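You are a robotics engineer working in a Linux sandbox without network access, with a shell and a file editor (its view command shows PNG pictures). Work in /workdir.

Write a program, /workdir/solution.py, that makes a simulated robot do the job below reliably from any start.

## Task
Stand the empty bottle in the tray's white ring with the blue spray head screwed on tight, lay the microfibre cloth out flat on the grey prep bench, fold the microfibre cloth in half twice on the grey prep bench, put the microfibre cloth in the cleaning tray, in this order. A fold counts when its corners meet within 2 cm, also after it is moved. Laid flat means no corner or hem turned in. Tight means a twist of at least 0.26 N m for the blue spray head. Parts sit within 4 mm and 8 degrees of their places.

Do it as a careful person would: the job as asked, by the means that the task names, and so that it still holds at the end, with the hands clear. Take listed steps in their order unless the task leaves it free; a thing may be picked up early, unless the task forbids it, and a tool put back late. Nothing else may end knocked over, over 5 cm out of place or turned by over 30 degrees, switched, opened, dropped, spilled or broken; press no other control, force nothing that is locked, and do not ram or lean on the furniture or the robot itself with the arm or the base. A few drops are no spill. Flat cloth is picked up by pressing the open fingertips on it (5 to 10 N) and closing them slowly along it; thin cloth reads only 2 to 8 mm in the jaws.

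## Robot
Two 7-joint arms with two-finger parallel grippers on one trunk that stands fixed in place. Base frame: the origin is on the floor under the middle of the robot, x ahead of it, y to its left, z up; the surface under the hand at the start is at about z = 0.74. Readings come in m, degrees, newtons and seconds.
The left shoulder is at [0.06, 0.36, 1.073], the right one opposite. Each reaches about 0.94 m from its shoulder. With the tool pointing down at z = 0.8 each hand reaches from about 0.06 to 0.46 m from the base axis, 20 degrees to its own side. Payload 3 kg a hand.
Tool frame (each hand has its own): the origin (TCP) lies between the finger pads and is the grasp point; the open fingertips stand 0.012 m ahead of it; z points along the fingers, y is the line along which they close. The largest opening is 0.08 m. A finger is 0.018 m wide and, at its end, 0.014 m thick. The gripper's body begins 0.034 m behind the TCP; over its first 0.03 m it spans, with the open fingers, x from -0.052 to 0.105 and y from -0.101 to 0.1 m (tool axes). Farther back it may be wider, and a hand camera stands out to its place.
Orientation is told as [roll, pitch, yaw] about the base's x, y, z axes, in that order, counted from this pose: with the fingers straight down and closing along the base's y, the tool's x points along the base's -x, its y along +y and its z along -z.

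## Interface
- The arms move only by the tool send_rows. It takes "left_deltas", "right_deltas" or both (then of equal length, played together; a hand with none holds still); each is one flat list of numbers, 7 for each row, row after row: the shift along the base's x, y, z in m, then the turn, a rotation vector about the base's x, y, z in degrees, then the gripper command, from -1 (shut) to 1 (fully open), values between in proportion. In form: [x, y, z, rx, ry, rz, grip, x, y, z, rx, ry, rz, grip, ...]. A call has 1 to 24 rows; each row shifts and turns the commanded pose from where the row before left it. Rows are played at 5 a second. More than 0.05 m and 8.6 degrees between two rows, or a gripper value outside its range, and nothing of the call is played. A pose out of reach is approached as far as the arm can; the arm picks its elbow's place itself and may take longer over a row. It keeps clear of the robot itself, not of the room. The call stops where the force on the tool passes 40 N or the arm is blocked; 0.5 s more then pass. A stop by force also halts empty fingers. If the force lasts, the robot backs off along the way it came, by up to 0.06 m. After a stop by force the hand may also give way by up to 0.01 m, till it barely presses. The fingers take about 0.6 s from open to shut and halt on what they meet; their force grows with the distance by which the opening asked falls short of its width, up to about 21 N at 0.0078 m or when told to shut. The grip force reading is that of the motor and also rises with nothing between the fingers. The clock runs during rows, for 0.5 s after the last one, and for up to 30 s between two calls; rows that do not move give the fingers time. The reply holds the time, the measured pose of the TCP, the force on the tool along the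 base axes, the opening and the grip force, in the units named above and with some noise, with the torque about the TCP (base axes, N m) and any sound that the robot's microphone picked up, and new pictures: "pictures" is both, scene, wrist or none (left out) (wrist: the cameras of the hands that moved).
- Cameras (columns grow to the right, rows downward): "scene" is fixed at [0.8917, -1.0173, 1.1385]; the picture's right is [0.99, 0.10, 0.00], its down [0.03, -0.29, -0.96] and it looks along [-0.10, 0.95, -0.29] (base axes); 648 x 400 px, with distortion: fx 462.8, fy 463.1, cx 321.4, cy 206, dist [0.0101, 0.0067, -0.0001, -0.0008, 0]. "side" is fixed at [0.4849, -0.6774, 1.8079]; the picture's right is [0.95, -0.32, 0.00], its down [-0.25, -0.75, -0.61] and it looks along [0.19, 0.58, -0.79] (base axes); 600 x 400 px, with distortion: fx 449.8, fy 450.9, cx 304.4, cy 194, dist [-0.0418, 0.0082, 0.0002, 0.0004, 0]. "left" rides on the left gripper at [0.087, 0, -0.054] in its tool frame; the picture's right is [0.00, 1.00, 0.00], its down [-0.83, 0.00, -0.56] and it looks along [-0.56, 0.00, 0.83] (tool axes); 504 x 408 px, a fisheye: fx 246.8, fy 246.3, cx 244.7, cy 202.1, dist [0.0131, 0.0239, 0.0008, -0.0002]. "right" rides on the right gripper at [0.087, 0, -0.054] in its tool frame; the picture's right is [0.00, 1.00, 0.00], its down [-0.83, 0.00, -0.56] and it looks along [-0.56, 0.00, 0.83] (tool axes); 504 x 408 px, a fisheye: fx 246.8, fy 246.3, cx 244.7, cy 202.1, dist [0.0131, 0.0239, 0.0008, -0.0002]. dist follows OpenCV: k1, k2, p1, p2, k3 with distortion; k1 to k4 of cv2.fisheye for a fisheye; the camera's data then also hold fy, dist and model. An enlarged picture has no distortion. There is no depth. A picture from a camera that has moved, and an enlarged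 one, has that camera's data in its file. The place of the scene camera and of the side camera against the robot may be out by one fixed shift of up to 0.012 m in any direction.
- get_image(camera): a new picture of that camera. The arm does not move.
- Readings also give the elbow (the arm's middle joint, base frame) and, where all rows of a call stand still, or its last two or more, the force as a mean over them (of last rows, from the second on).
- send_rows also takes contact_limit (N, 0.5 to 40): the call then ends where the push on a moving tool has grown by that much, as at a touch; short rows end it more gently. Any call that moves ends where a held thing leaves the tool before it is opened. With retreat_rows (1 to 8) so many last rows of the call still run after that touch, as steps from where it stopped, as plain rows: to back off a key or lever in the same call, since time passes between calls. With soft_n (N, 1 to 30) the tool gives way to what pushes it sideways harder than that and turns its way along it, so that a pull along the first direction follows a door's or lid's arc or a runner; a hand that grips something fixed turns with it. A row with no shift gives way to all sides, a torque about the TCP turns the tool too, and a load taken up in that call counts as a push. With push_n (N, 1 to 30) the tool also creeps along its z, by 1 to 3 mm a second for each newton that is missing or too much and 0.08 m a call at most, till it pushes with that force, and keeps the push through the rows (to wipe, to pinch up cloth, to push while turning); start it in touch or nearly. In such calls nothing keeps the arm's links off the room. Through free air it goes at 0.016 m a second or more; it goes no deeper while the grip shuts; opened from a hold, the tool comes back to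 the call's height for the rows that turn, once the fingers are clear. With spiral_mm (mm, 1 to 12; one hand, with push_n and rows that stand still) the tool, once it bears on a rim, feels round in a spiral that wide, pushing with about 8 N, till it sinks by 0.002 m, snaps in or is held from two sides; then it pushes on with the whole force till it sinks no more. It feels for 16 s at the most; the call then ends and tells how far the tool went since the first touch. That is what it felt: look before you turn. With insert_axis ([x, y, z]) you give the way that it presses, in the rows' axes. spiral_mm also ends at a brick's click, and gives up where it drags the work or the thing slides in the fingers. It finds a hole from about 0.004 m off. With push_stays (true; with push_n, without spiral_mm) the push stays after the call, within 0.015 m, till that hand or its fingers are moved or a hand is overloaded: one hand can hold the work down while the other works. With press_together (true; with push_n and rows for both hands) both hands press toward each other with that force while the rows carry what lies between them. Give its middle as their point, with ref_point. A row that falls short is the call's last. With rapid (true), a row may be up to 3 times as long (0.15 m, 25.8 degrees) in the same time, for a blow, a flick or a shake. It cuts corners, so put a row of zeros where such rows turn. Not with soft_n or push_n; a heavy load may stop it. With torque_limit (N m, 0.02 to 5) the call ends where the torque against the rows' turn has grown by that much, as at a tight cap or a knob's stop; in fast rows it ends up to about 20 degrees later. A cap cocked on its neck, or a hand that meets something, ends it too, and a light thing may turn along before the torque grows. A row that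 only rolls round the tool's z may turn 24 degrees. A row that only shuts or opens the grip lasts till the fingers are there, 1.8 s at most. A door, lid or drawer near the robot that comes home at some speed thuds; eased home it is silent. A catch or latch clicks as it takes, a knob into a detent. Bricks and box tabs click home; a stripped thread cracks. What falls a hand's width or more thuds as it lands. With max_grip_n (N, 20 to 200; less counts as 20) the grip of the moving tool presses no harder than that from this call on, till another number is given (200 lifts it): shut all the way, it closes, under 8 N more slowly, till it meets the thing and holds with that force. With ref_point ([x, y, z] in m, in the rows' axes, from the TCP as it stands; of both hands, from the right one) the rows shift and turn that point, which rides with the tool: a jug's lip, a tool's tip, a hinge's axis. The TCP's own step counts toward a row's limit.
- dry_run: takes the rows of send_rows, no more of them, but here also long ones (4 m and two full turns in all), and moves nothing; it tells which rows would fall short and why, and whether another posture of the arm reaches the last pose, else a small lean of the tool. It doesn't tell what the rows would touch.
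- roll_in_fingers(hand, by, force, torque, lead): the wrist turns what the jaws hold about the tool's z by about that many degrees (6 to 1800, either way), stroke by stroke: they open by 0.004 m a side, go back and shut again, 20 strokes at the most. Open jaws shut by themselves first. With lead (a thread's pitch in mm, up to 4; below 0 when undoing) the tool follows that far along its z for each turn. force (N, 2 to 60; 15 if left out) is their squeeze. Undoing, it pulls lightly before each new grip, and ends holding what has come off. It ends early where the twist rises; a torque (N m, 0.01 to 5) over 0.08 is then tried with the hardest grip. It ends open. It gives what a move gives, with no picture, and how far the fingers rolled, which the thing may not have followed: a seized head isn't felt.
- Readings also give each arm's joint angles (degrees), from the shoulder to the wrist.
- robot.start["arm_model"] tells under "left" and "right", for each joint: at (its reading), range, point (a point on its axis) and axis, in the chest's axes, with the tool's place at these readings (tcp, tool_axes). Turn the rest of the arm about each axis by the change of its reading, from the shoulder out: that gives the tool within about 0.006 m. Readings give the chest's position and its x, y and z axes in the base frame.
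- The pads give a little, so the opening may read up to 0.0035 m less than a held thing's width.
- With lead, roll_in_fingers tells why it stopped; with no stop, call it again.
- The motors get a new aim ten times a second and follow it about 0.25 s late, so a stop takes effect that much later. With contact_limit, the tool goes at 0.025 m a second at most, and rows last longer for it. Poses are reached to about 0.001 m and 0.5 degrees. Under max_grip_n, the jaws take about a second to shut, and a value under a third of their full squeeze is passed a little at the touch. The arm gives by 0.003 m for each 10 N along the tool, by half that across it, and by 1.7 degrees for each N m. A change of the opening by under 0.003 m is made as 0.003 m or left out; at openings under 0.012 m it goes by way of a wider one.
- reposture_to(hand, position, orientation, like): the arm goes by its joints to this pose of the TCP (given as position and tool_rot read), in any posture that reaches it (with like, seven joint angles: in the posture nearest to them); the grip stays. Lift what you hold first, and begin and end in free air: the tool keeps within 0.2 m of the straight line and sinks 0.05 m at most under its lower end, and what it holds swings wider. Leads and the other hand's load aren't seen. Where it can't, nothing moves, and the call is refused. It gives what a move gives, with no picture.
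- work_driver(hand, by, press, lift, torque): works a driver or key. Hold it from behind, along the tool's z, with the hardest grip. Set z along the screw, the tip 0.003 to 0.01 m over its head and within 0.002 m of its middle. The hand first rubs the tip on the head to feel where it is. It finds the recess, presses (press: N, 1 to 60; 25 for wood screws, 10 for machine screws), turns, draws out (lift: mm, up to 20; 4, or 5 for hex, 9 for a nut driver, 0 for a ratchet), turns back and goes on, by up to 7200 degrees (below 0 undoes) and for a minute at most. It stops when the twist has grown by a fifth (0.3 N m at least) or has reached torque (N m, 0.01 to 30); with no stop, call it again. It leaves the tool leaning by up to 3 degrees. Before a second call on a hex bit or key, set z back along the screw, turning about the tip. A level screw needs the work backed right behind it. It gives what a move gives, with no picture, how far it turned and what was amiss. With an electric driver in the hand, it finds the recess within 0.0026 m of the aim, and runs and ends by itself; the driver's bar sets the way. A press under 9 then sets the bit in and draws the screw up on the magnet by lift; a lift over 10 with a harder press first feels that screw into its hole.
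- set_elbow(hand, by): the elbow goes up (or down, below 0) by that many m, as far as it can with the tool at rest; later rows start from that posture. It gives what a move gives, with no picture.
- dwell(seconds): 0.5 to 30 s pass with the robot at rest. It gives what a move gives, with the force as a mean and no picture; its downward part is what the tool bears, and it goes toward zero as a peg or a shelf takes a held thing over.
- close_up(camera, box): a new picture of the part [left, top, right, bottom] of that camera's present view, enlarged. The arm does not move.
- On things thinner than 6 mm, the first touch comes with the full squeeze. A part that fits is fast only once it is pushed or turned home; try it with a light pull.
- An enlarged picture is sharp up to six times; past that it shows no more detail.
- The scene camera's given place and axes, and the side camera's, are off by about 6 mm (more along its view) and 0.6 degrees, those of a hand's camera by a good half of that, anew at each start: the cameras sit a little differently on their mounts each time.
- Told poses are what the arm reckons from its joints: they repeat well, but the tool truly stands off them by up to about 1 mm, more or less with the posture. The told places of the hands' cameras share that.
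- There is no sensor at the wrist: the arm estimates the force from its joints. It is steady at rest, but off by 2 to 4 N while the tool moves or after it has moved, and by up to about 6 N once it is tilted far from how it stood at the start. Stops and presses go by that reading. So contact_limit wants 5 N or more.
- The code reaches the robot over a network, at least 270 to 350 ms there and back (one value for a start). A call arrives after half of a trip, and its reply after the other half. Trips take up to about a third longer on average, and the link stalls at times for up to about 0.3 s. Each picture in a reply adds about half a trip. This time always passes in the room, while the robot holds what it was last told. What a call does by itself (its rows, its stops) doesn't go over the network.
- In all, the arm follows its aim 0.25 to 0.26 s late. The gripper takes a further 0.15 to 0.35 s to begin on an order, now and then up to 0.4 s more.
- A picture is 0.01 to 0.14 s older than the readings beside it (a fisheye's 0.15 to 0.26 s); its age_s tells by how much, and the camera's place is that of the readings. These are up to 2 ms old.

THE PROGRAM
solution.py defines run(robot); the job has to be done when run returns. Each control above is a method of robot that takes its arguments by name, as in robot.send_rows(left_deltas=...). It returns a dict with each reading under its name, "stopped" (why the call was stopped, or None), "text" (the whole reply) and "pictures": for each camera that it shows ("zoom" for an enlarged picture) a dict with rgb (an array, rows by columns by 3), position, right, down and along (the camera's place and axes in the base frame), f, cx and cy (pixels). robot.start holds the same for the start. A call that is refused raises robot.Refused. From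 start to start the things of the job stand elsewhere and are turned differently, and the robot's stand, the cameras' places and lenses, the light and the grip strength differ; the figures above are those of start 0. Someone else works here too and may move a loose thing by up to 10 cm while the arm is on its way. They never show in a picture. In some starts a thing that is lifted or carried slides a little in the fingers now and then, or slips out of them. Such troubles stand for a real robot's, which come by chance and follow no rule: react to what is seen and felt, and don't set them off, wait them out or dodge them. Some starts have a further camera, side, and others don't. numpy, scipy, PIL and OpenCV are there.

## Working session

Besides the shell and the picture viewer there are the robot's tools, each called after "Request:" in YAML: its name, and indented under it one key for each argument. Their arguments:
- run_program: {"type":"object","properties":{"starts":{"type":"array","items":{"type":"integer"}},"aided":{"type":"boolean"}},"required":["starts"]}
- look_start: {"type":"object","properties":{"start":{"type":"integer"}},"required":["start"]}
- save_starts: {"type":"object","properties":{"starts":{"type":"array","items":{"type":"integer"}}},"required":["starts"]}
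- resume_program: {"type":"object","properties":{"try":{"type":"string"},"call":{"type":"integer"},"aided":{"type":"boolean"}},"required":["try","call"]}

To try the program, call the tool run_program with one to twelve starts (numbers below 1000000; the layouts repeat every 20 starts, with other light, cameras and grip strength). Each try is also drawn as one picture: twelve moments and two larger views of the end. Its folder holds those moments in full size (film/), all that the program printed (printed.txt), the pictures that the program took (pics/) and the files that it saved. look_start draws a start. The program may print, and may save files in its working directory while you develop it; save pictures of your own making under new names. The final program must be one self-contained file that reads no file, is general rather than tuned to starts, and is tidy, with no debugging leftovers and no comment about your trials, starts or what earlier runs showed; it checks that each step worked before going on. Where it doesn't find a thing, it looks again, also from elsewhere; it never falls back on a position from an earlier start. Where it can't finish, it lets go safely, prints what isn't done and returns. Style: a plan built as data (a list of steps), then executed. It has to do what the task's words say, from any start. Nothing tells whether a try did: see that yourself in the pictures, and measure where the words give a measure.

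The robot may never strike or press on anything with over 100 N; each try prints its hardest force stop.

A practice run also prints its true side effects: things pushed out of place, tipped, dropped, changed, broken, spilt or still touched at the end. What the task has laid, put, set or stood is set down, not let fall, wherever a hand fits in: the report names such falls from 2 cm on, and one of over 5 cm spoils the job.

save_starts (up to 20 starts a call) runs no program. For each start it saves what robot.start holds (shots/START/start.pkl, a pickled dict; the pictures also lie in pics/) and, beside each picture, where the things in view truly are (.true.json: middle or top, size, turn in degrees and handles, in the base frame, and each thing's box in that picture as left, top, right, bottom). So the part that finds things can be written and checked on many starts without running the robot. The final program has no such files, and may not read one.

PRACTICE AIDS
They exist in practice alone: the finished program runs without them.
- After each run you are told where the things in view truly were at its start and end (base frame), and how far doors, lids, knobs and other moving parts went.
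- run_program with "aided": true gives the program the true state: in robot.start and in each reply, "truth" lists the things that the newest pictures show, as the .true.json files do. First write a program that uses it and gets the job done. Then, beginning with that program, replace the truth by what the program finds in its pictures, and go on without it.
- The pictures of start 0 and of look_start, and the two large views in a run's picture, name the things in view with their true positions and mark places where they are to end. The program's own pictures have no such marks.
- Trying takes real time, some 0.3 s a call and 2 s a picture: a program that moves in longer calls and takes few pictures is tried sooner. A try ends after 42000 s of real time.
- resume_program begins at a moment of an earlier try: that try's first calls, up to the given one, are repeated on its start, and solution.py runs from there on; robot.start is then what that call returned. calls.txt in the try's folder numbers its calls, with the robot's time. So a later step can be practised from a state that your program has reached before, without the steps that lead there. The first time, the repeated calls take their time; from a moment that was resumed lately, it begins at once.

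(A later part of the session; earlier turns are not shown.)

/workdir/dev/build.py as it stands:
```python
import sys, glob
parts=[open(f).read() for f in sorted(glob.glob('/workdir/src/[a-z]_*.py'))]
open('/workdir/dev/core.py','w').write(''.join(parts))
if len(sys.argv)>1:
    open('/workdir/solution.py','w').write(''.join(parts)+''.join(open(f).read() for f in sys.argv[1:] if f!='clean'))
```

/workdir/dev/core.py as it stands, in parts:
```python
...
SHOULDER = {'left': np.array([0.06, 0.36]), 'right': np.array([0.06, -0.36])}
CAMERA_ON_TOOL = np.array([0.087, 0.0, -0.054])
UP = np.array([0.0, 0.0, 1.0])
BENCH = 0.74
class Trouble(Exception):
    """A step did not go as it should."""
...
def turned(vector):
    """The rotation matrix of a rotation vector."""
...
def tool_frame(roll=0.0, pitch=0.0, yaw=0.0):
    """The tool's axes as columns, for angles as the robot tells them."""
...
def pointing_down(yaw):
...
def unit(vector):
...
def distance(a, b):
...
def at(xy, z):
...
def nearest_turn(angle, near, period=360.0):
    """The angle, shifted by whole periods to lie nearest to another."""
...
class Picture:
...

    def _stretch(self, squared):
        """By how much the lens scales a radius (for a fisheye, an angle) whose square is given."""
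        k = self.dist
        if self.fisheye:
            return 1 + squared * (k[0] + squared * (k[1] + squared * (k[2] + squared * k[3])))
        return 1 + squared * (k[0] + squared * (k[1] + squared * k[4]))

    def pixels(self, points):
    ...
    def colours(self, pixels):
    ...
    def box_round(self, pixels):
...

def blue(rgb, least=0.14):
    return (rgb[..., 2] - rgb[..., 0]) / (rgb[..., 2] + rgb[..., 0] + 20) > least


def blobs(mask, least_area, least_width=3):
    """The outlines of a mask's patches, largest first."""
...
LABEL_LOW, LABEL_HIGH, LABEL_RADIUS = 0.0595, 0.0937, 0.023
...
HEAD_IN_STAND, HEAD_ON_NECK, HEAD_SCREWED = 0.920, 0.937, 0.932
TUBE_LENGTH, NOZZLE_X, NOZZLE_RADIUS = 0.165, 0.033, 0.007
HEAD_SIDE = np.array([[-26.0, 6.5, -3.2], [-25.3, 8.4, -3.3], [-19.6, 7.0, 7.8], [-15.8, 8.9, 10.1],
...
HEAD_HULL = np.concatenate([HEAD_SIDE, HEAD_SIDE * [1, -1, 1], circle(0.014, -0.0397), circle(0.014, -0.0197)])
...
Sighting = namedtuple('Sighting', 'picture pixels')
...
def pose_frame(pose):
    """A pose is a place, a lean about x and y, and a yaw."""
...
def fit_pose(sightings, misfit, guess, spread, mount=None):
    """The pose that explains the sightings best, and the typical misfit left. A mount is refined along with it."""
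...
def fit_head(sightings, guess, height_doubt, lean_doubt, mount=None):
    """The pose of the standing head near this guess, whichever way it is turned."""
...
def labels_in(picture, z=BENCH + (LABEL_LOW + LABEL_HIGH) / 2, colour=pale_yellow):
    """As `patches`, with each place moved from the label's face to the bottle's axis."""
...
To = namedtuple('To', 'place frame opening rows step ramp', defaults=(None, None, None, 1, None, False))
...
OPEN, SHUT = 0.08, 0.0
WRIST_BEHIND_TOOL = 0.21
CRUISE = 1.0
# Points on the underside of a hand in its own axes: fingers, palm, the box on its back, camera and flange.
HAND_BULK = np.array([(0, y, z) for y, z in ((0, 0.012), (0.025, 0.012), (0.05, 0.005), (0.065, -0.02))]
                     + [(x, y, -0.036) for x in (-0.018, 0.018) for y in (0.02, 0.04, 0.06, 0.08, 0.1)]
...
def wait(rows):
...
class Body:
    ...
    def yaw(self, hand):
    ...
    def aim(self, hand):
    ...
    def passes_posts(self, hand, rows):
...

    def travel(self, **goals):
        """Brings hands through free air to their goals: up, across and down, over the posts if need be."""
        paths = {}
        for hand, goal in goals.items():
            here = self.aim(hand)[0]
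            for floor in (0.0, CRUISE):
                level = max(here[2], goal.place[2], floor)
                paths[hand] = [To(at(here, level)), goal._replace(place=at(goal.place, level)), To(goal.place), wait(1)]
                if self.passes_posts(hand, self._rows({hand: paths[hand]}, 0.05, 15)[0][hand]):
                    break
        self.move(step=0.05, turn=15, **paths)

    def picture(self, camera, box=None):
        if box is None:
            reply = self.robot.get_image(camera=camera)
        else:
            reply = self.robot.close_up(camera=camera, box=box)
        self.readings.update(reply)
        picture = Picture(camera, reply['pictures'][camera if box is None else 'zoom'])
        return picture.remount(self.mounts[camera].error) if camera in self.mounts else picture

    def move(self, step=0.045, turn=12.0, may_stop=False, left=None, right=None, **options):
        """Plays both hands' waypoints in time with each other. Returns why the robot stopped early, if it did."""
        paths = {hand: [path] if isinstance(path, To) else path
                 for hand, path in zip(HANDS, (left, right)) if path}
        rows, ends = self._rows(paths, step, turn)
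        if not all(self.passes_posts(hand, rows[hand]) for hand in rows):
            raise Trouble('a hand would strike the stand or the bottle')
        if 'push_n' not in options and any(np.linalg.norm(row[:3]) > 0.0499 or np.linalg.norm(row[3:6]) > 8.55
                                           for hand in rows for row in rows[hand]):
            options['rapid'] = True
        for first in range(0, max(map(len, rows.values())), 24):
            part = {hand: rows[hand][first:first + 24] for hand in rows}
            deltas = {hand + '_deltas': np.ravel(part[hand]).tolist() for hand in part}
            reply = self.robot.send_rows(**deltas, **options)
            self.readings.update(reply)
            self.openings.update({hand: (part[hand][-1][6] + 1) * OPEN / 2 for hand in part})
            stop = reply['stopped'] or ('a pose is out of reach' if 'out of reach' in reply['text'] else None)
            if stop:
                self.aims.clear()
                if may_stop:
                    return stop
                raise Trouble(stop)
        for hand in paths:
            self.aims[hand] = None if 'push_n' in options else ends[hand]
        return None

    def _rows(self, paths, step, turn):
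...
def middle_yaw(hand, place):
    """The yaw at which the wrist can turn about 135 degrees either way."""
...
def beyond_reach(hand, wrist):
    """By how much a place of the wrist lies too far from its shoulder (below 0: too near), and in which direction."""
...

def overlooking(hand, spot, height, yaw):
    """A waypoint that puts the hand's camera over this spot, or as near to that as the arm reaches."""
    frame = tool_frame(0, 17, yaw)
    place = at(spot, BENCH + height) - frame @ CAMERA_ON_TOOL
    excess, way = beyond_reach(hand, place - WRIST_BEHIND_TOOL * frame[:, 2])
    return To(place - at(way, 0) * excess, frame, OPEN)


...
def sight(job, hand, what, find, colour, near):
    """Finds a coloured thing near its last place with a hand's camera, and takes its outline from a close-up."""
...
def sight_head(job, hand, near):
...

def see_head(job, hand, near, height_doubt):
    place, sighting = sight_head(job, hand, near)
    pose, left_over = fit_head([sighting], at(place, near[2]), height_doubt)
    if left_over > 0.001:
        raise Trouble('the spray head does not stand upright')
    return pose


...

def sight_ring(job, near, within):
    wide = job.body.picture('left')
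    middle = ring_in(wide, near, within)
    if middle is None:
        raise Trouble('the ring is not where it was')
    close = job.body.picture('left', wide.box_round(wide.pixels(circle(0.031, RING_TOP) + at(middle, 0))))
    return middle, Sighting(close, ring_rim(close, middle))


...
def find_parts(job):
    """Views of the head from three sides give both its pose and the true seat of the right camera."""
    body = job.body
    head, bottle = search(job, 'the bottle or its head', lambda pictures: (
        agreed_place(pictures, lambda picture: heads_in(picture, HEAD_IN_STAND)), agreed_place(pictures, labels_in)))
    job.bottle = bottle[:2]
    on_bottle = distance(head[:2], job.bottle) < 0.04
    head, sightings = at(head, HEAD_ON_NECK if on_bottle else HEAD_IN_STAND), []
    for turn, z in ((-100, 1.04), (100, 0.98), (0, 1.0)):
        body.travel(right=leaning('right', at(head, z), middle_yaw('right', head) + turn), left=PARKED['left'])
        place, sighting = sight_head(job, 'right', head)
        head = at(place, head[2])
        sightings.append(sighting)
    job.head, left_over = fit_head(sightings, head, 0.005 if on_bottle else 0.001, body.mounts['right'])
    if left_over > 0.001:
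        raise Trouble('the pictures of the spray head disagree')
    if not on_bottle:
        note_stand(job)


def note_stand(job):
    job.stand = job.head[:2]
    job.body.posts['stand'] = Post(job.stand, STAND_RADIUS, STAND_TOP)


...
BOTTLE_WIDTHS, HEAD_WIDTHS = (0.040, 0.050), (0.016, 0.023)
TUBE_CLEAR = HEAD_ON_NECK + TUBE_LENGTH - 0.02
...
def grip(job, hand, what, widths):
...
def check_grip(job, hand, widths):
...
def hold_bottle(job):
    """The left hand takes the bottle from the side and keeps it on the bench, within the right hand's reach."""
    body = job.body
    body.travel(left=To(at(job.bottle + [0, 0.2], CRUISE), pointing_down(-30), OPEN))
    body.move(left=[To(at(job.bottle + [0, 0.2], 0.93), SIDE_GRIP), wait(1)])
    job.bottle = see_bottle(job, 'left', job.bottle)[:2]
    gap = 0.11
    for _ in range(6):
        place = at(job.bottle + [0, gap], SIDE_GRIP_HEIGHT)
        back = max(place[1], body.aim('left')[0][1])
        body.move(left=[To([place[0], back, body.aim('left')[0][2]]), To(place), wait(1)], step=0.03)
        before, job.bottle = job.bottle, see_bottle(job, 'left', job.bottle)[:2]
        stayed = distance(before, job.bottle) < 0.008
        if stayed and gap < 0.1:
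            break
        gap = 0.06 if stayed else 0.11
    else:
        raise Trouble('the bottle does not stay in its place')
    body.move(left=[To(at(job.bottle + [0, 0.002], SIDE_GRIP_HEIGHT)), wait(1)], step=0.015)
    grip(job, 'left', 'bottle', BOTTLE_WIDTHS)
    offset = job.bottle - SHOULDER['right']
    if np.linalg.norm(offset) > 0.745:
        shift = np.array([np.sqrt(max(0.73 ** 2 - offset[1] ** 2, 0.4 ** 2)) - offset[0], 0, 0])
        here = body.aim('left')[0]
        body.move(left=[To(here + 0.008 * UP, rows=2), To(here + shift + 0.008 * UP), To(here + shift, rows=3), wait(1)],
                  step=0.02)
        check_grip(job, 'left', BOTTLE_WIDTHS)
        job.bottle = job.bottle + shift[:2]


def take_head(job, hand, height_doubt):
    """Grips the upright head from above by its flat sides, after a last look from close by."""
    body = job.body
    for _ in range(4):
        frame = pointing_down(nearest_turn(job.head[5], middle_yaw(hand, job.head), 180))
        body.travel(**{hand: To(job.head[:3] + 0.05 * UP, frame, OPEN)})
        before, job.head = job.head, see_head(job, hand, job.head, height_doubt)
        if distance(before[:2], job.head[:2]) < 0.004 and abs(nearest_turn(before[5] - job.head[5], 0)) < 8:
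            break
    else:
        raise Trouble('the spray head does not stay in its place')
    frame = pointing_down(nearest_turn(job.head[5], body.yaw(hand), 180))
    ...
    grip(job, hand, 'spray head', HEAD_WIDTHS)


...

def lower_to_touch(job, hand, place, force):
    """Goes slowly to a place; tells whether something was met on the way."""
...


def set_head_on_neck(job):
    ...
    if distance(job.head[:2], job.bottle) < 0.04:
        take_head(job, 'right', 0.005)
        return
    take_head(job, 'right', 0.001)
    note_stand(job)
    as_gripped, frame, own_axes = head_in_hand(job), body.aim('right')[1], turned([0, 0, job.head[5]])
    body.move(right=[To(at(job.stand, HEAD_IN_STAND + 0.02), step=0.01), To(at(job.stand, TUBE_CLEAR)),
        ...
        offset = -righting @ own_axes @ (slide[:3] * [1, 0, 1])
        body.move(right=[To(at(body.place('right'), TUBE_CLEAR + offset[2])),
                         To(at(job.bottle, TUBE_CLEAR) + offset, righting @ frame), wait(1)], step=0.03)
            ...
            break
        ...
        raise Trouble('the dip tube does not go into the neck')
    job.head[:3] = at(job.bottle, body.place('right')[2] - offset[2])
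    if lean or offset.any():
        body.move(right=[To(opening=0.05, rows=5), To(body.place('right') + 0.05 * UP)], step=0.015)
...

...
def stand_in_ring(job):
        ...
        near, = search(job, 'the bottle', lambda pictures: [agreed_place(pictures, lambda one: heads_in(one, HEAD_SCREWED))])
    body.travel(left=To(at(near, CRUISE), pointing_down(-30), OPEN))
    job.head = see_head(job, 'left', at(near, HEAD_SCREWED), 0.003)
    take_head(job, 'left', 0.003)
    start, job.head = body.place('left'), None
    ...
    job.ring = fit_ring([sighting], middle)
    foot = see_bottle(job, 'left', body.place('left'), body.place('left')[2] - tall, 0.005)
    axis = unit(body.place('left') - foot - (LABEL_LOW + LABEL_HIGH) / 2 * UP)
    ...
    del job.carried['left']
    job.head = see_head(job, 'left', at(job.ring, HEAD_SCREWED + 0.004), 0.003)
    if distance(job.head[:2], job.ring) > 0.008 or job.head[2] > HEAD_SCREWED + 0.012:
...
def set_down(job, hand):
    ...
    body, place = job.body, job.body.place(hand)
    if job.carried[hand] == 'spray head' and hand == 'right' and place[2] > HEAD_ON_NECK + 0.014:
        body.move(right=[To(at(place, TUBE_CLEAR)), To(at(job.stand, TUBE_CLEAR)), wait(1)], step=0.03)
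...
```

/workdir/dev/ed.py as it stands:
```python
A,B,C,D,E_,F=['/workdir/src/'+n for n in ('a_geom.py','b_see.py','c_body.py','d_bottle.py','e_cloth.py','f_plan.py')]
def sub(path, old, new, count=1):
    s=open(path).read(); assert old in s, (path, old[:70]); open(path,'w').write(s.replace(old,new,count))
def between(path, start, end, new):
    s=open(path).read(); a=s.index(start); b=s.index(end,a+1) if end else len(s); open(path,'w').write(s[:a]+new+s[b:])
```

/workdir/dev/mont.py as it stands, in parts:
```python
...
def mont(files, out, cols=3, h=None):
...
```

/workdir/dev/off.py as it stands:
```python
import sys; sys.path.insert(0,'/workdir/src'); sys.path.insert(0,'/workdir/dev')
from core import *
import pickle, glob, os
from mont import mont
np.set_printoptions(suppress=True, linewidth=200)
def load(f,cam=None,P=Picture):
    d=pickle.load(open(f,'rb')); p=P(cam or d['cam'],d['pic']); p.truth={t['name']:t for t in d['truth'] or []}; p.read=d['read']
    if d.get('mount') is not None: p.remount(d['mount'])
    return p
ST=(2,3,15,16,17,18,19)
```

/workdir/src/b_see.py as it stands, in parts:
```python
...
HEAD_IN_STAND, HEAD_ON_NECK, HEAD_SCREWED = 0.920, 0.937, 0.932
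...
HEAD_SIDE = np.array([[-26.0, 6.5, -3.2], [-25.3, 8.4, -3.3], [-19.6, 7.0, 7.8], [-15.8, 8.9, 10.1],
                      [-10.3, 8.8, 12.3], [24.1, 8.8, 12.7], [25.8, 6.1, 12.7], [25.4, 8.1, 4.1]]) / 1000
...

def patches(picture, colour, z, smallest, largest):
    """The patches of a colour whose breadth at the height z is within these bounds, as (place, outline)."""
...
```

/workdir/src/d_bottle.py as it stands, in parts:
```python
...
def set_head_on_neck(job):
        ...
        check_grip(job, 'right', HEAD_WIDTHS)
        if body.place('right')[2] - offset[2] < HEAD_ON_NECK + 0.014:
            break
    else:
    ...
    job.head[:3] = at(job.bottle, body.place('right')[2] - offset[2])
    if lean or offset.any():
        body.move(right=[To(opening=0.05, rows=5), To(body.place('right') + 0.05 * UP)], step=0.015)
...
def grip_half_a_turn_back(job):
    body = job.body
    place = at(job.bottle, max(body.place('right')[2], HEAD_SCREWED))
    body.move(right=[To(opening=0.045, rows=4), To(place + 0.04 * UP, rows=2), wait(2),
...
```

```bash
cd /workdir; python - <<'E'
import sys; sys.path.insert(0,'dev')
from ed import *
sub(B,"0.165, 0.033, 0.007","0.165, 0.033, 0.0085")
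sub(A,'''    def _stretch(self''','''    def counted_from(self, place, frame):
        """Expresses the camera's place and axes in another frame."""
        self.position, self.axes = (self.position - place) @ frame, self.axes @ frame
        return self

    def _stretch(self''')
between(C,'    def travel','    def picture','''    def travel(self, **goals):
        """Brings hands through free air to their goals: up, across and down, over the posts if need be."""
        for _ in range(3):
            stop = self.move(step=0.05, turn=15, may_stop=True, **{hand: self._route(hand, goal) for hand, goal in goals.items()})
            if stop != OUT_OF_REACH:
                break
            goals = {hand: goal._replace(place=goal.place - 0.02 * at(unit(goal.place[:2] - SHOULDER[hand]), 0))
                     for hand, goal in goals.items()}
        if stop:
            raise Trouble(stop)

    def _route(self, hand, goal):
        here, frame = self.aim(hand)
        for floor in (0.0, CRUISE):
            level = max(here[2], goal.place[2], floor)
            route = [To(within_reach(hand, at(here, level), frame) if level > here[2] + 0.05 else at(here, level)),
                     goal._replace(place=within_reach(hand, at(goal.place, level), goal.frame) if level > goal.place[2] + 0.05
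                                   else at(goal.place, level)), To(goal.place), wait(1)]
            if self.passes_posts(hand, self._rows({hand: route}, 0.05, 15)[0][hand]):
                break
        return route

''')
sub(C,"('a pose is out of reach' if","(OUT_OF_REACH if")
sub(C,"CRUISE = 1.0\n","CRUISE = 1.0\nOUT_OF_REACH = 'a pose is out of reach'\n")
between(C,'def overlooking',None,'''def within_reach(hand, place, frame):
    excess, way = beyond_reach(hand, place - WRIST_BEHIND_TOOL * frame[:, 2])
    return place - at(way, 0) * excess


def overlooking(hand, spot, height, yaw):
    """A waypoint that puts the hand's camera over this spot, or as near to that as the arm reaches."""
    frame = tool_frame(0, 17, yaw)
    return To(within_reach(hand, at(spot, BENCH + height) - frame @ CAMERA_ON_TOOL, frame), frame, OPEN)
''')
between(D,'def see_head','def sight_ring','''def see_head(job, hand, guess, height_doubt):
    """The pose of the head from one close-up, its lean being that of the guess."""
    place, sighting = sight_head(job, hand, guess)
    pose, left_over = fit_head([sighting], [*place[:2], *guess[2:5]], height_doubt, 0)
    if left_over > 0.0015:
        raise Trouble('the spray head does not stand upright')
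    return pose


def see_bottle(job, near, foot=BENCH, height_doubt=0.0005, colour=pale_yellow):
    """The place of the upright bottle's foot, from its label as the left hand sees it."""
    middle = foot + (LABEL_LOW + LABEL_HIGH) / 2
    place, sighting = sight(job, 'left', 'the bottle', lambda picture: labels_in(picture, middle, colour), colour, near)
    pose, left_over = fit_pose([sighting], label_misfit, [*place[:2], foot, 0, 0, 0], [0.02, 0.02, height_doubt, 0, 0, 0])
    if left_over > 0.003:
        raise Trouble('the bottle does not stand upright')
    return pose[:3]


''')
s=open(D).read().replace("see_bottle(job, 'left', job.bottle)","see_bottle(job, job.bottle)"); open(D,'w').write(s)
sub(D,"see_bottle(job, 'left', body.place('left'), body.place('left')[2] - tall, 0.005)","see_bottle(job, body.place('left'), body.place('left')[2] - tall, 0.005, yellow)")
sub(D,'''    job.head, left_over = fit_head(sightings, head, 0.005 if on_bottle else 0.001, body.mounts['right'])
''','''    if job.head is None:
        job.head, left_over = fit_head(sightings, [*head, 0, 0], 0.001, 0, body.mounts['right'])
    else:
        job.head, left_over = fit_head(sightings, [*head, 0, 0], 0.008, 3)
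''')
sub(D,"    job.stand = job.head[:2]\n","    job.stand = (job.head[:3] - 0.1 * pose_frame(job.head)[:, 2])[:2]\n")
between(D,'def take_head','def lower_to_touch','''def take_head(job, hand):
    """Grips the standing head from above by its flat sides, after a last look from close by."""
    body = job.body

    def grasp(rise, yaw):
        lean = turned([*job.head[3:5], 0])
        return To(job.head[:3] + rise * lean[:, 2], lean @ pointing_down(nearest_turn(job.head[5], yaw, 180)))

    for _ in range(4):
        body.travel(**{hand: grasp(0.05, middle_yaw(hand, job.head))._replace(opening=OPEN)})
        before, job.head = job.head, see_head(job, hand, job.head, 0.003)
        if distance(before[:2], job.head[:2]) < 0.004 and abs(nearest_turn(before[5] - job.head[5], 0)) < 8:
            break
    else:
        raise Trouble('the spray head does not stay in its place')
    body.move(step=0.014, **{hand: [grasp(0.04, body.yaw(hand))._replace(opening=0.05), grasp(0, body.yaw(hand)), wait(1)]})
    grip(job, hand, 'spray head', HEAD_WIDTHS)


def head_in_hand(job, own_axes):
    """The pose of the held head as the right hand's camera shows it, counted from the tool in these axes."""
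    body = job.body
    check_grip(job, 'right', HEAD_WIDTHS)
    place, frame = body.place('right'), body.frame('right') @ own_axes
    wide = body.picture('right').counted_from(place, frame)
    close = body.picture('right', wide.box_round(wide.pixels(HEAD_HULL))).counted_from(place, frame)
    outlines = blobs(blue(close.rgb, 0.1), 800, 11)
    if not outlines:
        raise Trouble('the spray head is not in the hand')
    return fit_pose([Sighting(close, np.concatenate(outlines))], head_misfit, np.zeros(6), [0.004, 0.001, 0.004, 0, 5, 1])[0]


''')
s=open(D).read()
for a in ("take_head(job, 'right', 0.005)","take_head(job, 'right', 0.001)"): s=s.replace(a,"take_head(job, 'right')")
s=s.replace("take_head(job, 'left', 0.003)","take_head(job, 'left')")
open(D,'w').write(s)
between(D,"    as_gripped, frame, own_axes","        body.move(right=[To(at(body.place('right'), TUBE_CLEAR",'''    own_axes, frame = np.round(body.frame('right').T @ pose_frame(job.head)), pointing_down(body.yaw('right'))
    as_gripped = head_in_hand(job, own_axes)
    body.move(right=[To(at(job.stand, job.head[2] + 0.02), frame, step=0.01), To(at(job.stand, TUBE_CLEAR)),
                     To(at(job.bottle, TUBE_CLEAR)), wait(1)], step=0.03)
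    slide = head_in_hand(job, own_axes) - as_gripped
    if np.linalg.norm(slide[:3]) < 0.002 and abs(slide[4]) < 2:
        slide = np.zeros(6)
    for lean in slide[4] + np.array([0, 2.5, -2.5, 5, -5]):
        righting = turned(frame @ own_axes @ [0, -lean, 0])
        offset = -righting @ frame @ own_axes @ (slide[:3] * [1, 0, 1])
''')
sub(D,"    job.head[:3] = at(job.bottle, body.place('right')[2] - offset[2])\n","    job.head[:5] = *job.bottle, body.place('right')[2] - offset[2], 0, 0\n")
sub(D,"see_head(job, 'left', at(near, HEAD_SCREWED), 0.003)","see_head(job, 'left', [*near[:2], HEAD_SCREWED, 0, 0], 0.003)")
sub(D,"see_head(job, 'left', at(job.ring, HEAD_SCREWED + 0.004), 0.003)","see_head(job, 'left', [*job.ring, HEAD_SCREWED + 0.004, 0, 0], 0.003)")
sub(D,"body.travel(left=To(at(near, CRUISE)","body.travel(left=To(at(near, CRUISE)")
E
python dev/build.py dev/hook.py; cat > /tmp/t.py <<'E'
import sys; sys.path.insert(0,'/workdir/dev')
from off import *
import core
# in-hand label fit and in-hand head fit on saved pictures
for d in (8,19,13,9,4):
    fs=sorted(glob.glob('runs/025_start%d/*head_in_hand.pkl'%d)); res=[]
    for f in fs:
        p=load(f)
        if p.fisheye: continue
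        fr=tool_frame(*p.read['right_tool_rot']); own=np.round(fr.T@turned([0,0,p.truth['blue spray head']['yaw']+180]))
        p.counted_from(np.array(p.read['right_position']),fr@own)
        res.append(fit_pose([Sighting(p,np.concatenate(blobs(blue(p.rgb,0.1),800,11)))],head_misfit,np.zeros(6),[0.004,0.001,0.004,0,5,1])[0]*[1000,1000,1000,1,1,1])
    print(d,np.round(res[0],1),np.round(res[1]-res[0],1),p.truth['blue spray head']['tilt'])
E
python /tmp/t.py; grep -h 'cinch' runs/025_start*/log.txt | grep '>' | tr '\n' ' '
```

```text
8 [ 1.2 -0.3  0.2  0.   1.8 -0.2] [-0.2 -0.1 -0.1  0.   0.6 -0.1] 0
19 [ 2.3  0.1  0.9  0.   2.9 -0.2] [-0.7 -0.2  0.8  0.  -0.2 -0.1] 0
13 [ 0.2  0.   0.6  0.   1.  -0.8] [ 2.7 -0.1 -1.2  0.   4.4 -0.4] 0
9 [ 0.6 -0.3  0.8  0.   1.9  0.1] [-0.  -0.1 -0.   0.   1.  -0.2] 0
4 [ 1.6 -0.7  0.2  0.   2.6  0.1] [-1.4 -0.1  0.6  0.  -1.   0. ] 0
   > cinch 0.55    > cinch 0.62    > cinch 0.54    > cinch 0.55    > cinch 0.57 
```

```bash
cd /workdir; cat > /tmp/t.py <<'E'
import sys; sys.path.insert(0,'/workdir/dev')
from off import *
ims=[]
for d in (13,4,9):
    for f in sorted(glob.glob('runs/025_start%d/*head_in_hand.pkl'%d)):
        p=load(f)
        if p.fisheye: continue
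        im=np.clip(p.rgb,0,255).astype(np.uint8)[:,:,::-1].copy()
        for o in blobs(blue(p.rgb,0.1),800,11): cv2.polylines(im,[o.astype(np.int32)],True,(0,0,255),1)
        ims.append(im)
mont(ims,'/workdir/view/m.png',6,330)
E
python /tmp/t.py; grep -A8 'head_in_hand \[' runs/025_start13/log.txt | grep -v PIC| cut -c1-200 | head -12
```

```text
   > head_in_hand [ 0.6 -0.   0.8] [ 0.   2.  -0.6]
72 set_head_on_neck L(588 -18 815) y90 w44.4 R(589 -20 1082) y117 w19.1 T-0.07/-0.12 b(588 -20 822) y-97 t0 h(586 -15 1006) y-62 t0
   > head_in_hand [ 3.  -0.1 -0.5] [ 0.   5.5 -1.4]
74 set_head_on_neck L(588 -18 815) y90 w44.4 R(590 -23 1083) y117 w19.1 T-0.06/-0.02 b(588 -20 822) y-97 t0 h(585 -13 1008) y-62 t3
82 set_head_on_neck/lower_to_touch L(588 -18 815) y91 w44.4 R(590 -22 938) y117 w19.1 T-0.04/0.11 b(588 -20 822) y-97 t1 h(586 -13 862) y-62 t3 stopped in row 7 (right hand): the force on the tool cha
86 set_head_on_neck L(588 -18 815) y90 w44.4 R(590 -23 988) y117 w49.9 T-0.06/0.06 b(588 -21 822) y-97 t1 h(586 -15 861) y-62 t1
87 set_head_on_neck/take_head L(588 -18 815) y90 w44.4 R(588 -22 987) y117 w80.0 T-0.02/0.10 b(588 -20 822) y-97 t1 h(586 -15 861) y-62 t1
   > see_head [589.5 -20.7 937.2] [  0.    0.  117.3]
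90 set_head_on_neck/take_head L(588 -18 815) y90 w44.4 R(589 -21 937) y117 w49.9 T-0.06/0.07 b(588 -20 822) y-97 t0 h(586 -15 861) y-62 t0
92 take_head/grip L(588 -18 815) y88 w44.4 R(589 -21 937) y117 w19.1 T-0.08/0.06 b(588 -21 822) y-97 t0 h(586 -15 861) y-62 t0
```

View /workdir/view/m.png

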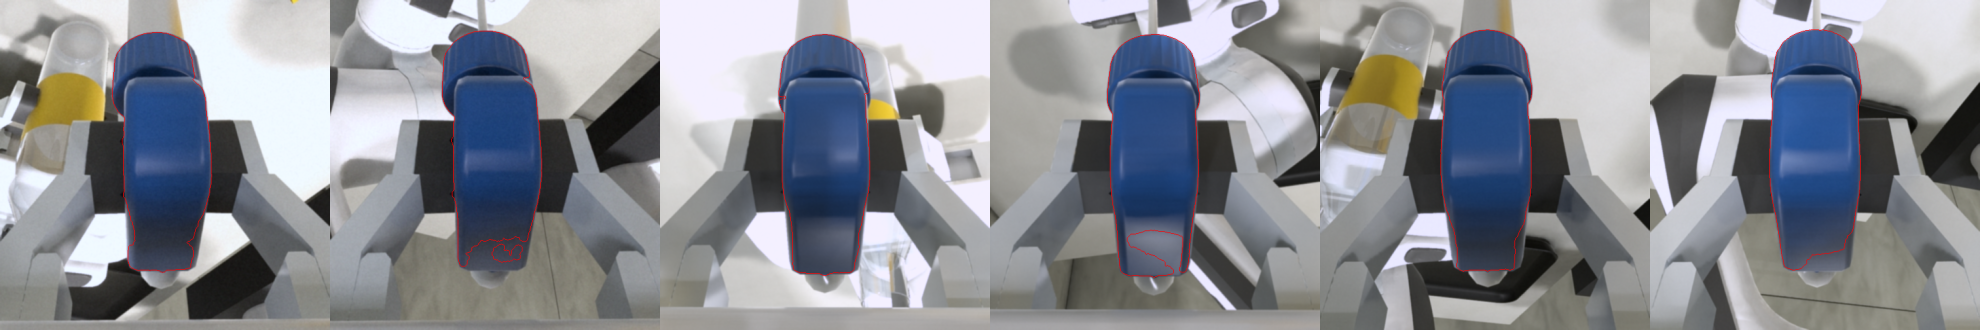

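```bash
cd /workdir; cat > /tmp/t.py <<'E'
import sys; sys.path.insert(0,'/workdir/dev')
from off import *
def head_front(picture):
    line = np.arange(0.014, 0.038, 0.0001)[:, None] * [1, 0, 0] + HEAD_SIDE[6] * [0, 0, 1]
    across = line[None] + np.linspace(-0.003, 0.003, 7)[:, None, None] * [0, 1, 0]
    light = cv2.GaussianBlur(picture.colours(picture.pixels(across))[..., 0].mean(0)[None], (11, 1), 0)[0]
    front = line[np.gradient(light).argmax()]
    print('  front',round(front[0]*1000,1),end='')
    return picture.pixels([front + HEAD_SIDE[6] * [0, side, 0] for side in (1, -1)])
for d in (8,19,13,9,4):
    fs=sorted(glob.glob('runs/025_start%d/*head_in_hand.pkl'%d)); res=[]
    for f in fs:
        p=load(f)
        if p.fisheye: continue
        fr=tool_frame(*p.read['right_tool_rot']); own=np.round(fr.T@turned([0,0,p.truth['blue spray head']['yaw']+180]))
        p.counted_from(np.array(p.read['right_position']),fr@own)
        o=np.concatenate([blobs(blue(p.rgb),2000,11)[0],head_front(p)])
        res.append(fit_pose([Sighting(p,o)],head_misfit,np.zeros(6),[0.004,0.001,0.004,0,5,1])[0]*[1000,1000,1000,1,1,1])
    print(d,np.round(res[0],1),np.round(res[1]-res[0],1),p.truth['blue spray head']['tilt'])
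E
python /tmp/t.py
```

```text
  front 27.5  front 26.78 [ 1.  -0.2  0.   0.   0.8  0.2] [ 0.  -0.1 -0.   0.   1.  -0.1] 0
  front 29.4  front 30.619 [2.2 0.1 0.5 0.  2.  0.1] [-0.2 -0.2  0.9  0.   0.9 -0.5] 0
  front 28.1  front 26.813 [-0.3  0.   0.5  0.  -0.4 -0.7] [ 0.8  0.1 -0.1  0.   2.   0.7] 0
  front 28.5  front 27.99 [ 0.7 -0.3  0.3  0.   1.2  0.3] [ 0.1 -0.1  0.2  0.   1.4 -0.2] 0
  front 27.4  front 28.14 [ 0.8 -0.7  0.1  0.   0.6 -0.5] [-0.2 -0.   0.7  0.   1.2  0.7] 0
```

```bash
cd /workdir; python - <<'E'
import sys; sys.path.insert(0,'dev')
from ed import *
sub(B,'def patches','''def head_front(picture):
    """The pixels of the head's upper front corners, from the step to the white nozzle, where glare may hide the blue."""
    line = np.arange(0.014, 0.038, 0.0001)[:, None] * [1, 0, 0] + HEAD_SIDE[6] * UP
    band = line + np.linspace(-0.003, 0.003, 7)[:, None, None] * [0, 1, 0]
    red = cv2.GaussianBlur(picture.colours(picture.pixels(band))[..., 0].mean(0, keepdims=True), (11, 1), 0)[0]
    return picture.pixels([line[np.gradient(red).argmax()] + HEAD_SIDE[6] * [0, side, 0] for side in (1, -1)])


def patches''')
sub(D,'''    outlines = blobs(blue(close.rgb, 0.1), 800, 11)
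    if not outlines:
        raise Trouble('the spray head is not in the hand')
    return fit_pose([Sighting(close, np.concatenate(outlines))], head_misfit,''','''    outlines = blobs(blue(close.rgb), 2000, 11)
    if not outlines:
        raise Trouble('the spray head is not in the hand')
    sighting = Sighting(close, np.concatenate([outlines[0], head_front(close)]))
    return fit_pose([sighting], head_misfit,''')
sub(A,"def blue(rgb, least=0.14):","def blue(rgb):"); sub(A,"+ 20) > least","+ 20) > 0.14")
sub(D,"np.linalg.norm(slide[:3]) < 0.002 and abs(slide[4]) < 2:","np.linalg.norm(slide[:3]) < 0.0025 and abs(slide[4]) < 3.5:")
sub(D,"- offset[2] < HEAD_ON_NECK + 0.014:\n            break","- offset[2] < HEAD_ON_NECK + 0.025:\n            break")
sub(D,"    if lean or offset.any():","    if lean or offset.any() or job.head[2] > HEAD_ON_NECK + 0.011:")
sub(D,"max(body.place('right')[2], HEAD_SCREWED))","np.clip(body.place('right')[2], HEAD_SCREWED, HEAD_ON_NECK))")
sub(F,"place[2] > HEAD_ON_NECK + 0.014","place[2] > HEAD_ON_NECK + 0.025")
E
python dev/build.py dev/hook.py; sed -n '/^def stand_in_ring/,$p' src/d_bottle.py
```

```text
def stand_in_ring(job):
    """The left hand carries the bottle by its head, sights the ring once more and feels the foot into it."""
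    body = job.body
    near, job.head = job.head, None
    if near is None:
        near, = search(job, 'the bottle', lambda pictures: [agreed_place(pictures, lambda one: heads_in(one, HEAD_SCREWED))])
    body.travel(left=To(at(near, CRUISE), pointing_down(-30), OPEN))
    job.head = see_head(job, 'left', [*near[:2], HEAD_SCREWED, 0, 0], 0.003)
    take_head(job, 'left')
    start, job.head = body.place('left'), None
    tall, rise = HEAD_SCREWED - BENCH, TRAY_RIM + 0.012 - BENCH
    body.move(left=[To(start + rise * UP, step=0.01), To(at(job.ring + [0, -0.08], start[2] + rise), pointing_down(0)),
                    wait(2)], step=0.03)
    check_grip(job, 'left', HEAD_WIDTHS)
    middle, sighting = sight_ring(job, job.ring, 0.14)
    job.ring = fit_ring([sighting], middle)
    foot = see_bottle(job, body.place('left'), body.place('left')[2] - tall, 0.005, yellow)
    axis = unit(body.place('left') - foot - (LABEL_LOW + LABEL_HIGH) / 2 * UP)
    frame = turned(np.degrees(np.cross(axis, UP))) @ body.frame('left')
    tall = body.place('left')[2] - foot[2]
    level, seated = TRAY_RIM + 0.012 + tall, BENCH + 0.004 + tall
    for nudge in [(0, 0)] + [size * way for size in (0.004, 0.008) for way in DIRECTIONS[::9]]:
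        body.move(left=[To(at(body.place('left'), level)), To(at(job.ring + nudge, level), frame), wait(1)], step=0.02)
        lower_to_touch(job, 'left', at(job.ring + nudge, seated - 0.012), 6)
        check_grip(job, 'left', HEAD_WIDTHS)
        if body.place('left')[2] < seated + 0.01:
            break
    else:
        raise Trouble('the bottle does not go into the ring')
    body.move(left=[To(opening=0.05, rows=5), To(at(body.place('left'), CRUISE), opening=OPEN), wait(1)], step=0.015)
    del job.carried['left']
    job.head = see_head(job, 'left', [*job.ring, HEAD_SCREWED + 0.004, 0, 0], 0.003)
    if distance(job.head[:2], job.ring) > 0.008 or job.head[2] > HEAD_SCREWED + 0.012:
        raise Trouble('the bottle does not stand in the ring')
    body.posts['bottle'] = Post(job.ring, 0.04, job.head[2] + 0.013)
```

```bash
cd /workdir; python - <<'E'
import sys; sys.path.insert(0,'dev')
from ed import *
sub(D,'''    axis = unit(body.place('left') - foot - (LABEL_LOW + LABEL_HIGH) / 2 * UP)
    frame = turned(np.degrees(np.cross(axis, UP))) @ body.frame('left')
''','''    righting = np.degrees(np.cross(unit(body.place('left') - foot - LABEL_LOW * UP), UP))
    frame = turned(righting * (np.linalg.norm(righting) > 1.5)) @ body.aim('left')[1]
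''')
E
python dev/build.py dev/hook.py; cat > dev/rep.py <<'E'
import sys,glob,re
# short report of a run: troubles, step times, printed
for d in sorted(glob.glob('/workdir/runs/%03d_start*'%int(sys.argv[1])),key=lambda s:int(s.split('start')[-1])):
    L=open(d+'/log.txt').read().split('\n'); t='0'; out=[]
    for l in L:
        if l[:1].isdigit(): t=l.split()[0]
        if l.startswith('!!'): out.append('%s:%s'%(t,l[11:90]))
    print(d.split('/')[-1],t,*out,sep=' | ')
E
```

```text
(no output)
```

Request:
run_program:
  starts: [2,8,19,4]
  aided: true

```text
start 2: the program ran to its end; ended at 324 s after 160 calls; force stops 0; side effects: none; picture: runs/026_start2/film.png
truly, at the start (base frame, m): empty spray bottle middle [0.721, 0.084, 0.822], turned -57.0 degrees; blue spray head middle [0.739, -0.025, 0.844], turned -77.0 degrees; microfibre cloth middle [0.529, -0.143, 0.761], its own corners [[0.486, -0.037, 0.747], [0.507, -0.18, 0.742], [0.487, -0.129, 0.804], [0.608, -0.043, 0.742]], 30% lying open; grey prep bench top [0.765, 0.2, 0.74], turned -90.0 degrees; kit tray top [0.543, 0.51, 0.744], turned -90.0 degrees; new spray trigger middle [0.734, -0.007, 0.902], turned to -0.0 degrees (shut 0.0, open 22.0); steel stand middle [0.74, -0.031, 0.816], turned -77.0 degrees; cleaning tray middle [0.575, 0.51, 0.753], turned -90.0 degrees
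truly, at the end (base frame, m): empty spray bottle middle [0.684, 0.549, 0.826], turned -25.0 degrees; blue spray head middle [0.69, 0.549, 0.86], turned 180.0 degrees; microfibre cloth middle [0.503, -0.057, 0.745], its own corners [[0.52, -0.273, 0.759], [0.376, 0.01, 0.748], [0.596, 0.133, 0.743], [0.376, -0.071, 0.742]], 59% lying open; grey prep bench top [0.765, 0.2, 0.74], turned -90.0 degrees; kit tray top [0.543, 0.51, 0.744], turned -90.0 degrees; steel stand middle [0.74, -0.031, 0.816], turned -77.0 degrees
truly, parts that move: new spray trigger turns from 0 (shut) to 22 (open) degrees: -0 at the start, -0 to -0 on the way, -0 at the end
Could not lay the cloth out flat: the left hand has no hold of the cloth
Could not lay the cloth out flat: the right hand has no hold of the cloth
Could not lay the cloth out flat: the right hand has no hold of the cloth
Could not lay the cloth out flat: a pose is out of reach
Could not lay the cloth out flat: a pose is out of reach
Could not lay the cloth out flat: a pose is out of reach
Not done: lay the cloth out flat; fold the cloth in half; fold the cloth in half again; put the cloth in the tray; take the hands clear

start 8: the program ran to its end; ended at 387 s after 196 calls; force stops 0; side effects: none; picture: runs/026_start8/film.png
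truly, at the start (base frame, m): empty spray bottle middle [0.532, -0.016, 0.822], turned -99.0 degrees; blue spray head middle [0.542, -0.103, 0.844], turned -84.0 degrees; microfibre cloth middle [0.379, -0.193, 0.761], its own corners [[0.336, -0.087, 0.747], [0.357, -0.23, 0.742], [0.337, -0.179, 0.804], [0.458, -0.093, 0.742]], 30% lying open; grey prep bench top [0.615, 0.15, 0.74], turned -90.0 degrees; kit tray top [0.393, 0.46, 0.744], turned -90.0 degrees; new spray trigger middle [0.54, -0.084, 0.902], turned to -0.0 degrees (shut 0.0, open 22.0); steel stand middle [0.543, -0.109, 0.816], turned -84.0 degrees
truly, at the end (base frame, m): empty spray bottle middle [0.532, 0.499, 0.826], turned 74.0 degrees; blue spray head middle [0.526, 0.499, 0.86], turned 0.0 degrees; microfibre cloth middle [0.371, 0.478, 0.754], its own corners [[0.451, 0.418, 0.747], [0.436, 0.416, 0.749], [0.432, 0.397, 0.753], [0.447, 0.408, 0.763]], 26% lying open; grey prep bench top [0.615, 0.15, 0.74], turned -90.0 degrees; kit tray top [0.393, 0.46, 0.744], turned -90.0 degrees; new spray trigger middle [0.507, 0.499, 0.918], turned to -0.0 degrees (shut 0.0, open 22.0); cleaning tray middle [0.425, 0.46, 0.753], turned -90.0 degrees; steel stand middle [0.543, -0.109, 0.816], turned -84.0 degrees
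truly, parts that move: new spray trigger turns from 0 (shut) to 22 (open) degrees: -0 at the start, -0 to -0 on the way, -0 at the end
Could not set the spray head on the bottle: stopped in row 5 (right hand): the held thing left the tool; the commanded pose is now the measured one
flat t303 open 1.0
fold1 [17 15] 24.0
fold_again t354 xy 29 3d 29
Could not put the cloth in the tray: the cloth does not lie within the tray
Not done: put the cloth in the tray; take the hands clear

start 19: the program ran to its end; ended at 274 s after 145 calls; force stops 0; side effects: none; picture: runs/026_start19/film.png
truly, at the start (base frame, m): empty spray bottle middle [0.592, 0.142, 0.822], turned -110.0 degrees; blue spray head middle [0.574, 0.029, 0.844], turned -121.0 degrees; microfibre cloth middle [0.429, -0.093, 0.761], its own corners [[0.386, 0.013, 0.747], [0.407, -0.13, 0.742], [0.387, -0.079, 0.804], [0.508, 0.007, 0.742]], 30% lying open; grey prep bench top [0.665, 0.25, 0.74], turned -90.0 degrees; kit tray top [0.443, 0.56, 0.744], turned -90.0 degrees; new spray trigger middle [0.584, 0.045, 0.902], turned to -0.0 degrees (shut 0.0, open 22.0); steel stand middle [0.571, 0.024, 0.816], turned -121.0 degrees
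truly, at the end (base frame, m): empty spray bottle middle [0.582, 0.599, 0.826], turned -25.0 degrees; blue spray head middle [0.588, 0.599, 0.86], turned 180.0 degrees; microfibre cloth middle [0.371, 0.299, 0.754], its own corners [[0.431, 0.372, 0.782], [0.38, 0.409, 0.747], [0.354, 0.231, 0.742], [0.48, 0.336, 0.746]], 35% lying open; grey prep bench top [0.665, 0.25, 0.74], turned -90.0 degrees; kit tray top [0.443, 0.56, 0.744], turned -90.0 degrees; steel stand middle [0.571, 0.024, 0.816], turned -121.0 degrees; cleaning tray middle [0.475, 0.56, 0.753], turned -90.0 degrees; new spray trigger middle [0.607, 0.599, 0.918], turned to -0.0 degrees (shut 0.0, open 22.0)
truly, parts that move: new spray trigger turns from 0 (shut) to 22 (open) degrees: -0 at the start, -0 to -0 on the way, -0 at the end
Could not lay the cloth out flat: a pose is out of reach
Could not lay the cloth out flat: a pose is out of reach
Could not lay the cloth out flat: a pose is out of reach
Could not lay the cloth out flat: a pose is out of reach
Could not lay the cloth out flat: a pose is out of reach
Could not lay the cloth out flat: a pose is out of reach
Not done: lay the cloth out flat; fold the cloth in half; fold the cloth in half again; put the cloth in the tray; take the hands clear

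start 4: the program ran to its end; ended at 355 s after 162 calls; force stops 0; side effects: none; picture: runs/026_start4/film.png
truly, at the start (base frame, m): empty spray bottle middle [0.633, 0.015, 0.822], turned -91.0 degrees; blue spray head middle [0.632, -0.105, 0.844], turned -104.0 degrees; microfibre cloth middle [0.429, -0.193, 0.761], its own corners [[0.386, -0.087, 0.747], [0.407, -0.23, 0.742], [0.387, -0.179, 0.804], [0.508, -0.093, 0.742]], 30% lying open; grey prep bench top [0.665, 0.15, 0.74], turned -90.0 degrees; kit tray top [0.443, 0.46, 0.744], turned -90.0 degrees; new spray trigger middle [0.637, -0.086, 0.902], turned to -0.0 degrees (shut 0.0, open 22.0); steel stand middle [0.631, -0.11, 0.816], turned -104.0 degrees; cleaning tray middle [0.475, 0.46, 0.753], turned -90.0 degrees
truly, at the end (base frame, m): empty spray bottle middle [0.582, 0.5, 0.826], turned 12.0 degrees; blue spray head middle [0.588, 0.5, 0.86], turned 180.0 degrees; microfibre cloth middle [0.428, 0.464, 0.754], its own corners [[0.52, 0.407, 0.747], [0.502, 0.402, 0.748], [0.49, 0.392, 0.759], [0.499, 0.405, 0.767]], 27% lying open; grey prep bench top [0.665, 0.15, 0.74], turned -90.0 degrees; kit tray top [0.443, 0.46, 0.744], turned -90.0 degrees; new spray trigger middle [0.607, 0.5, 0.918], turned to -0.0 degrees (shut 0.0, open 22.0); cleaning tray middle [0.475, 0.46, 0.753], turned -90.0 degrees; steel stand middle [0.631, -0.11, 0.816], turned -104.0 degrees
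truly, parts that move: new spray trigger turns from 0 (shut) to 22 (open) degrees: -0 at the start, -0 to -0 on the way, -0 at the end
flat t273 open 1.0
fold1 [16 18] 25.0
fold_again t325 xy 35 3d 36
stow_cloth t351 xy 33 3d 35
Done.
```

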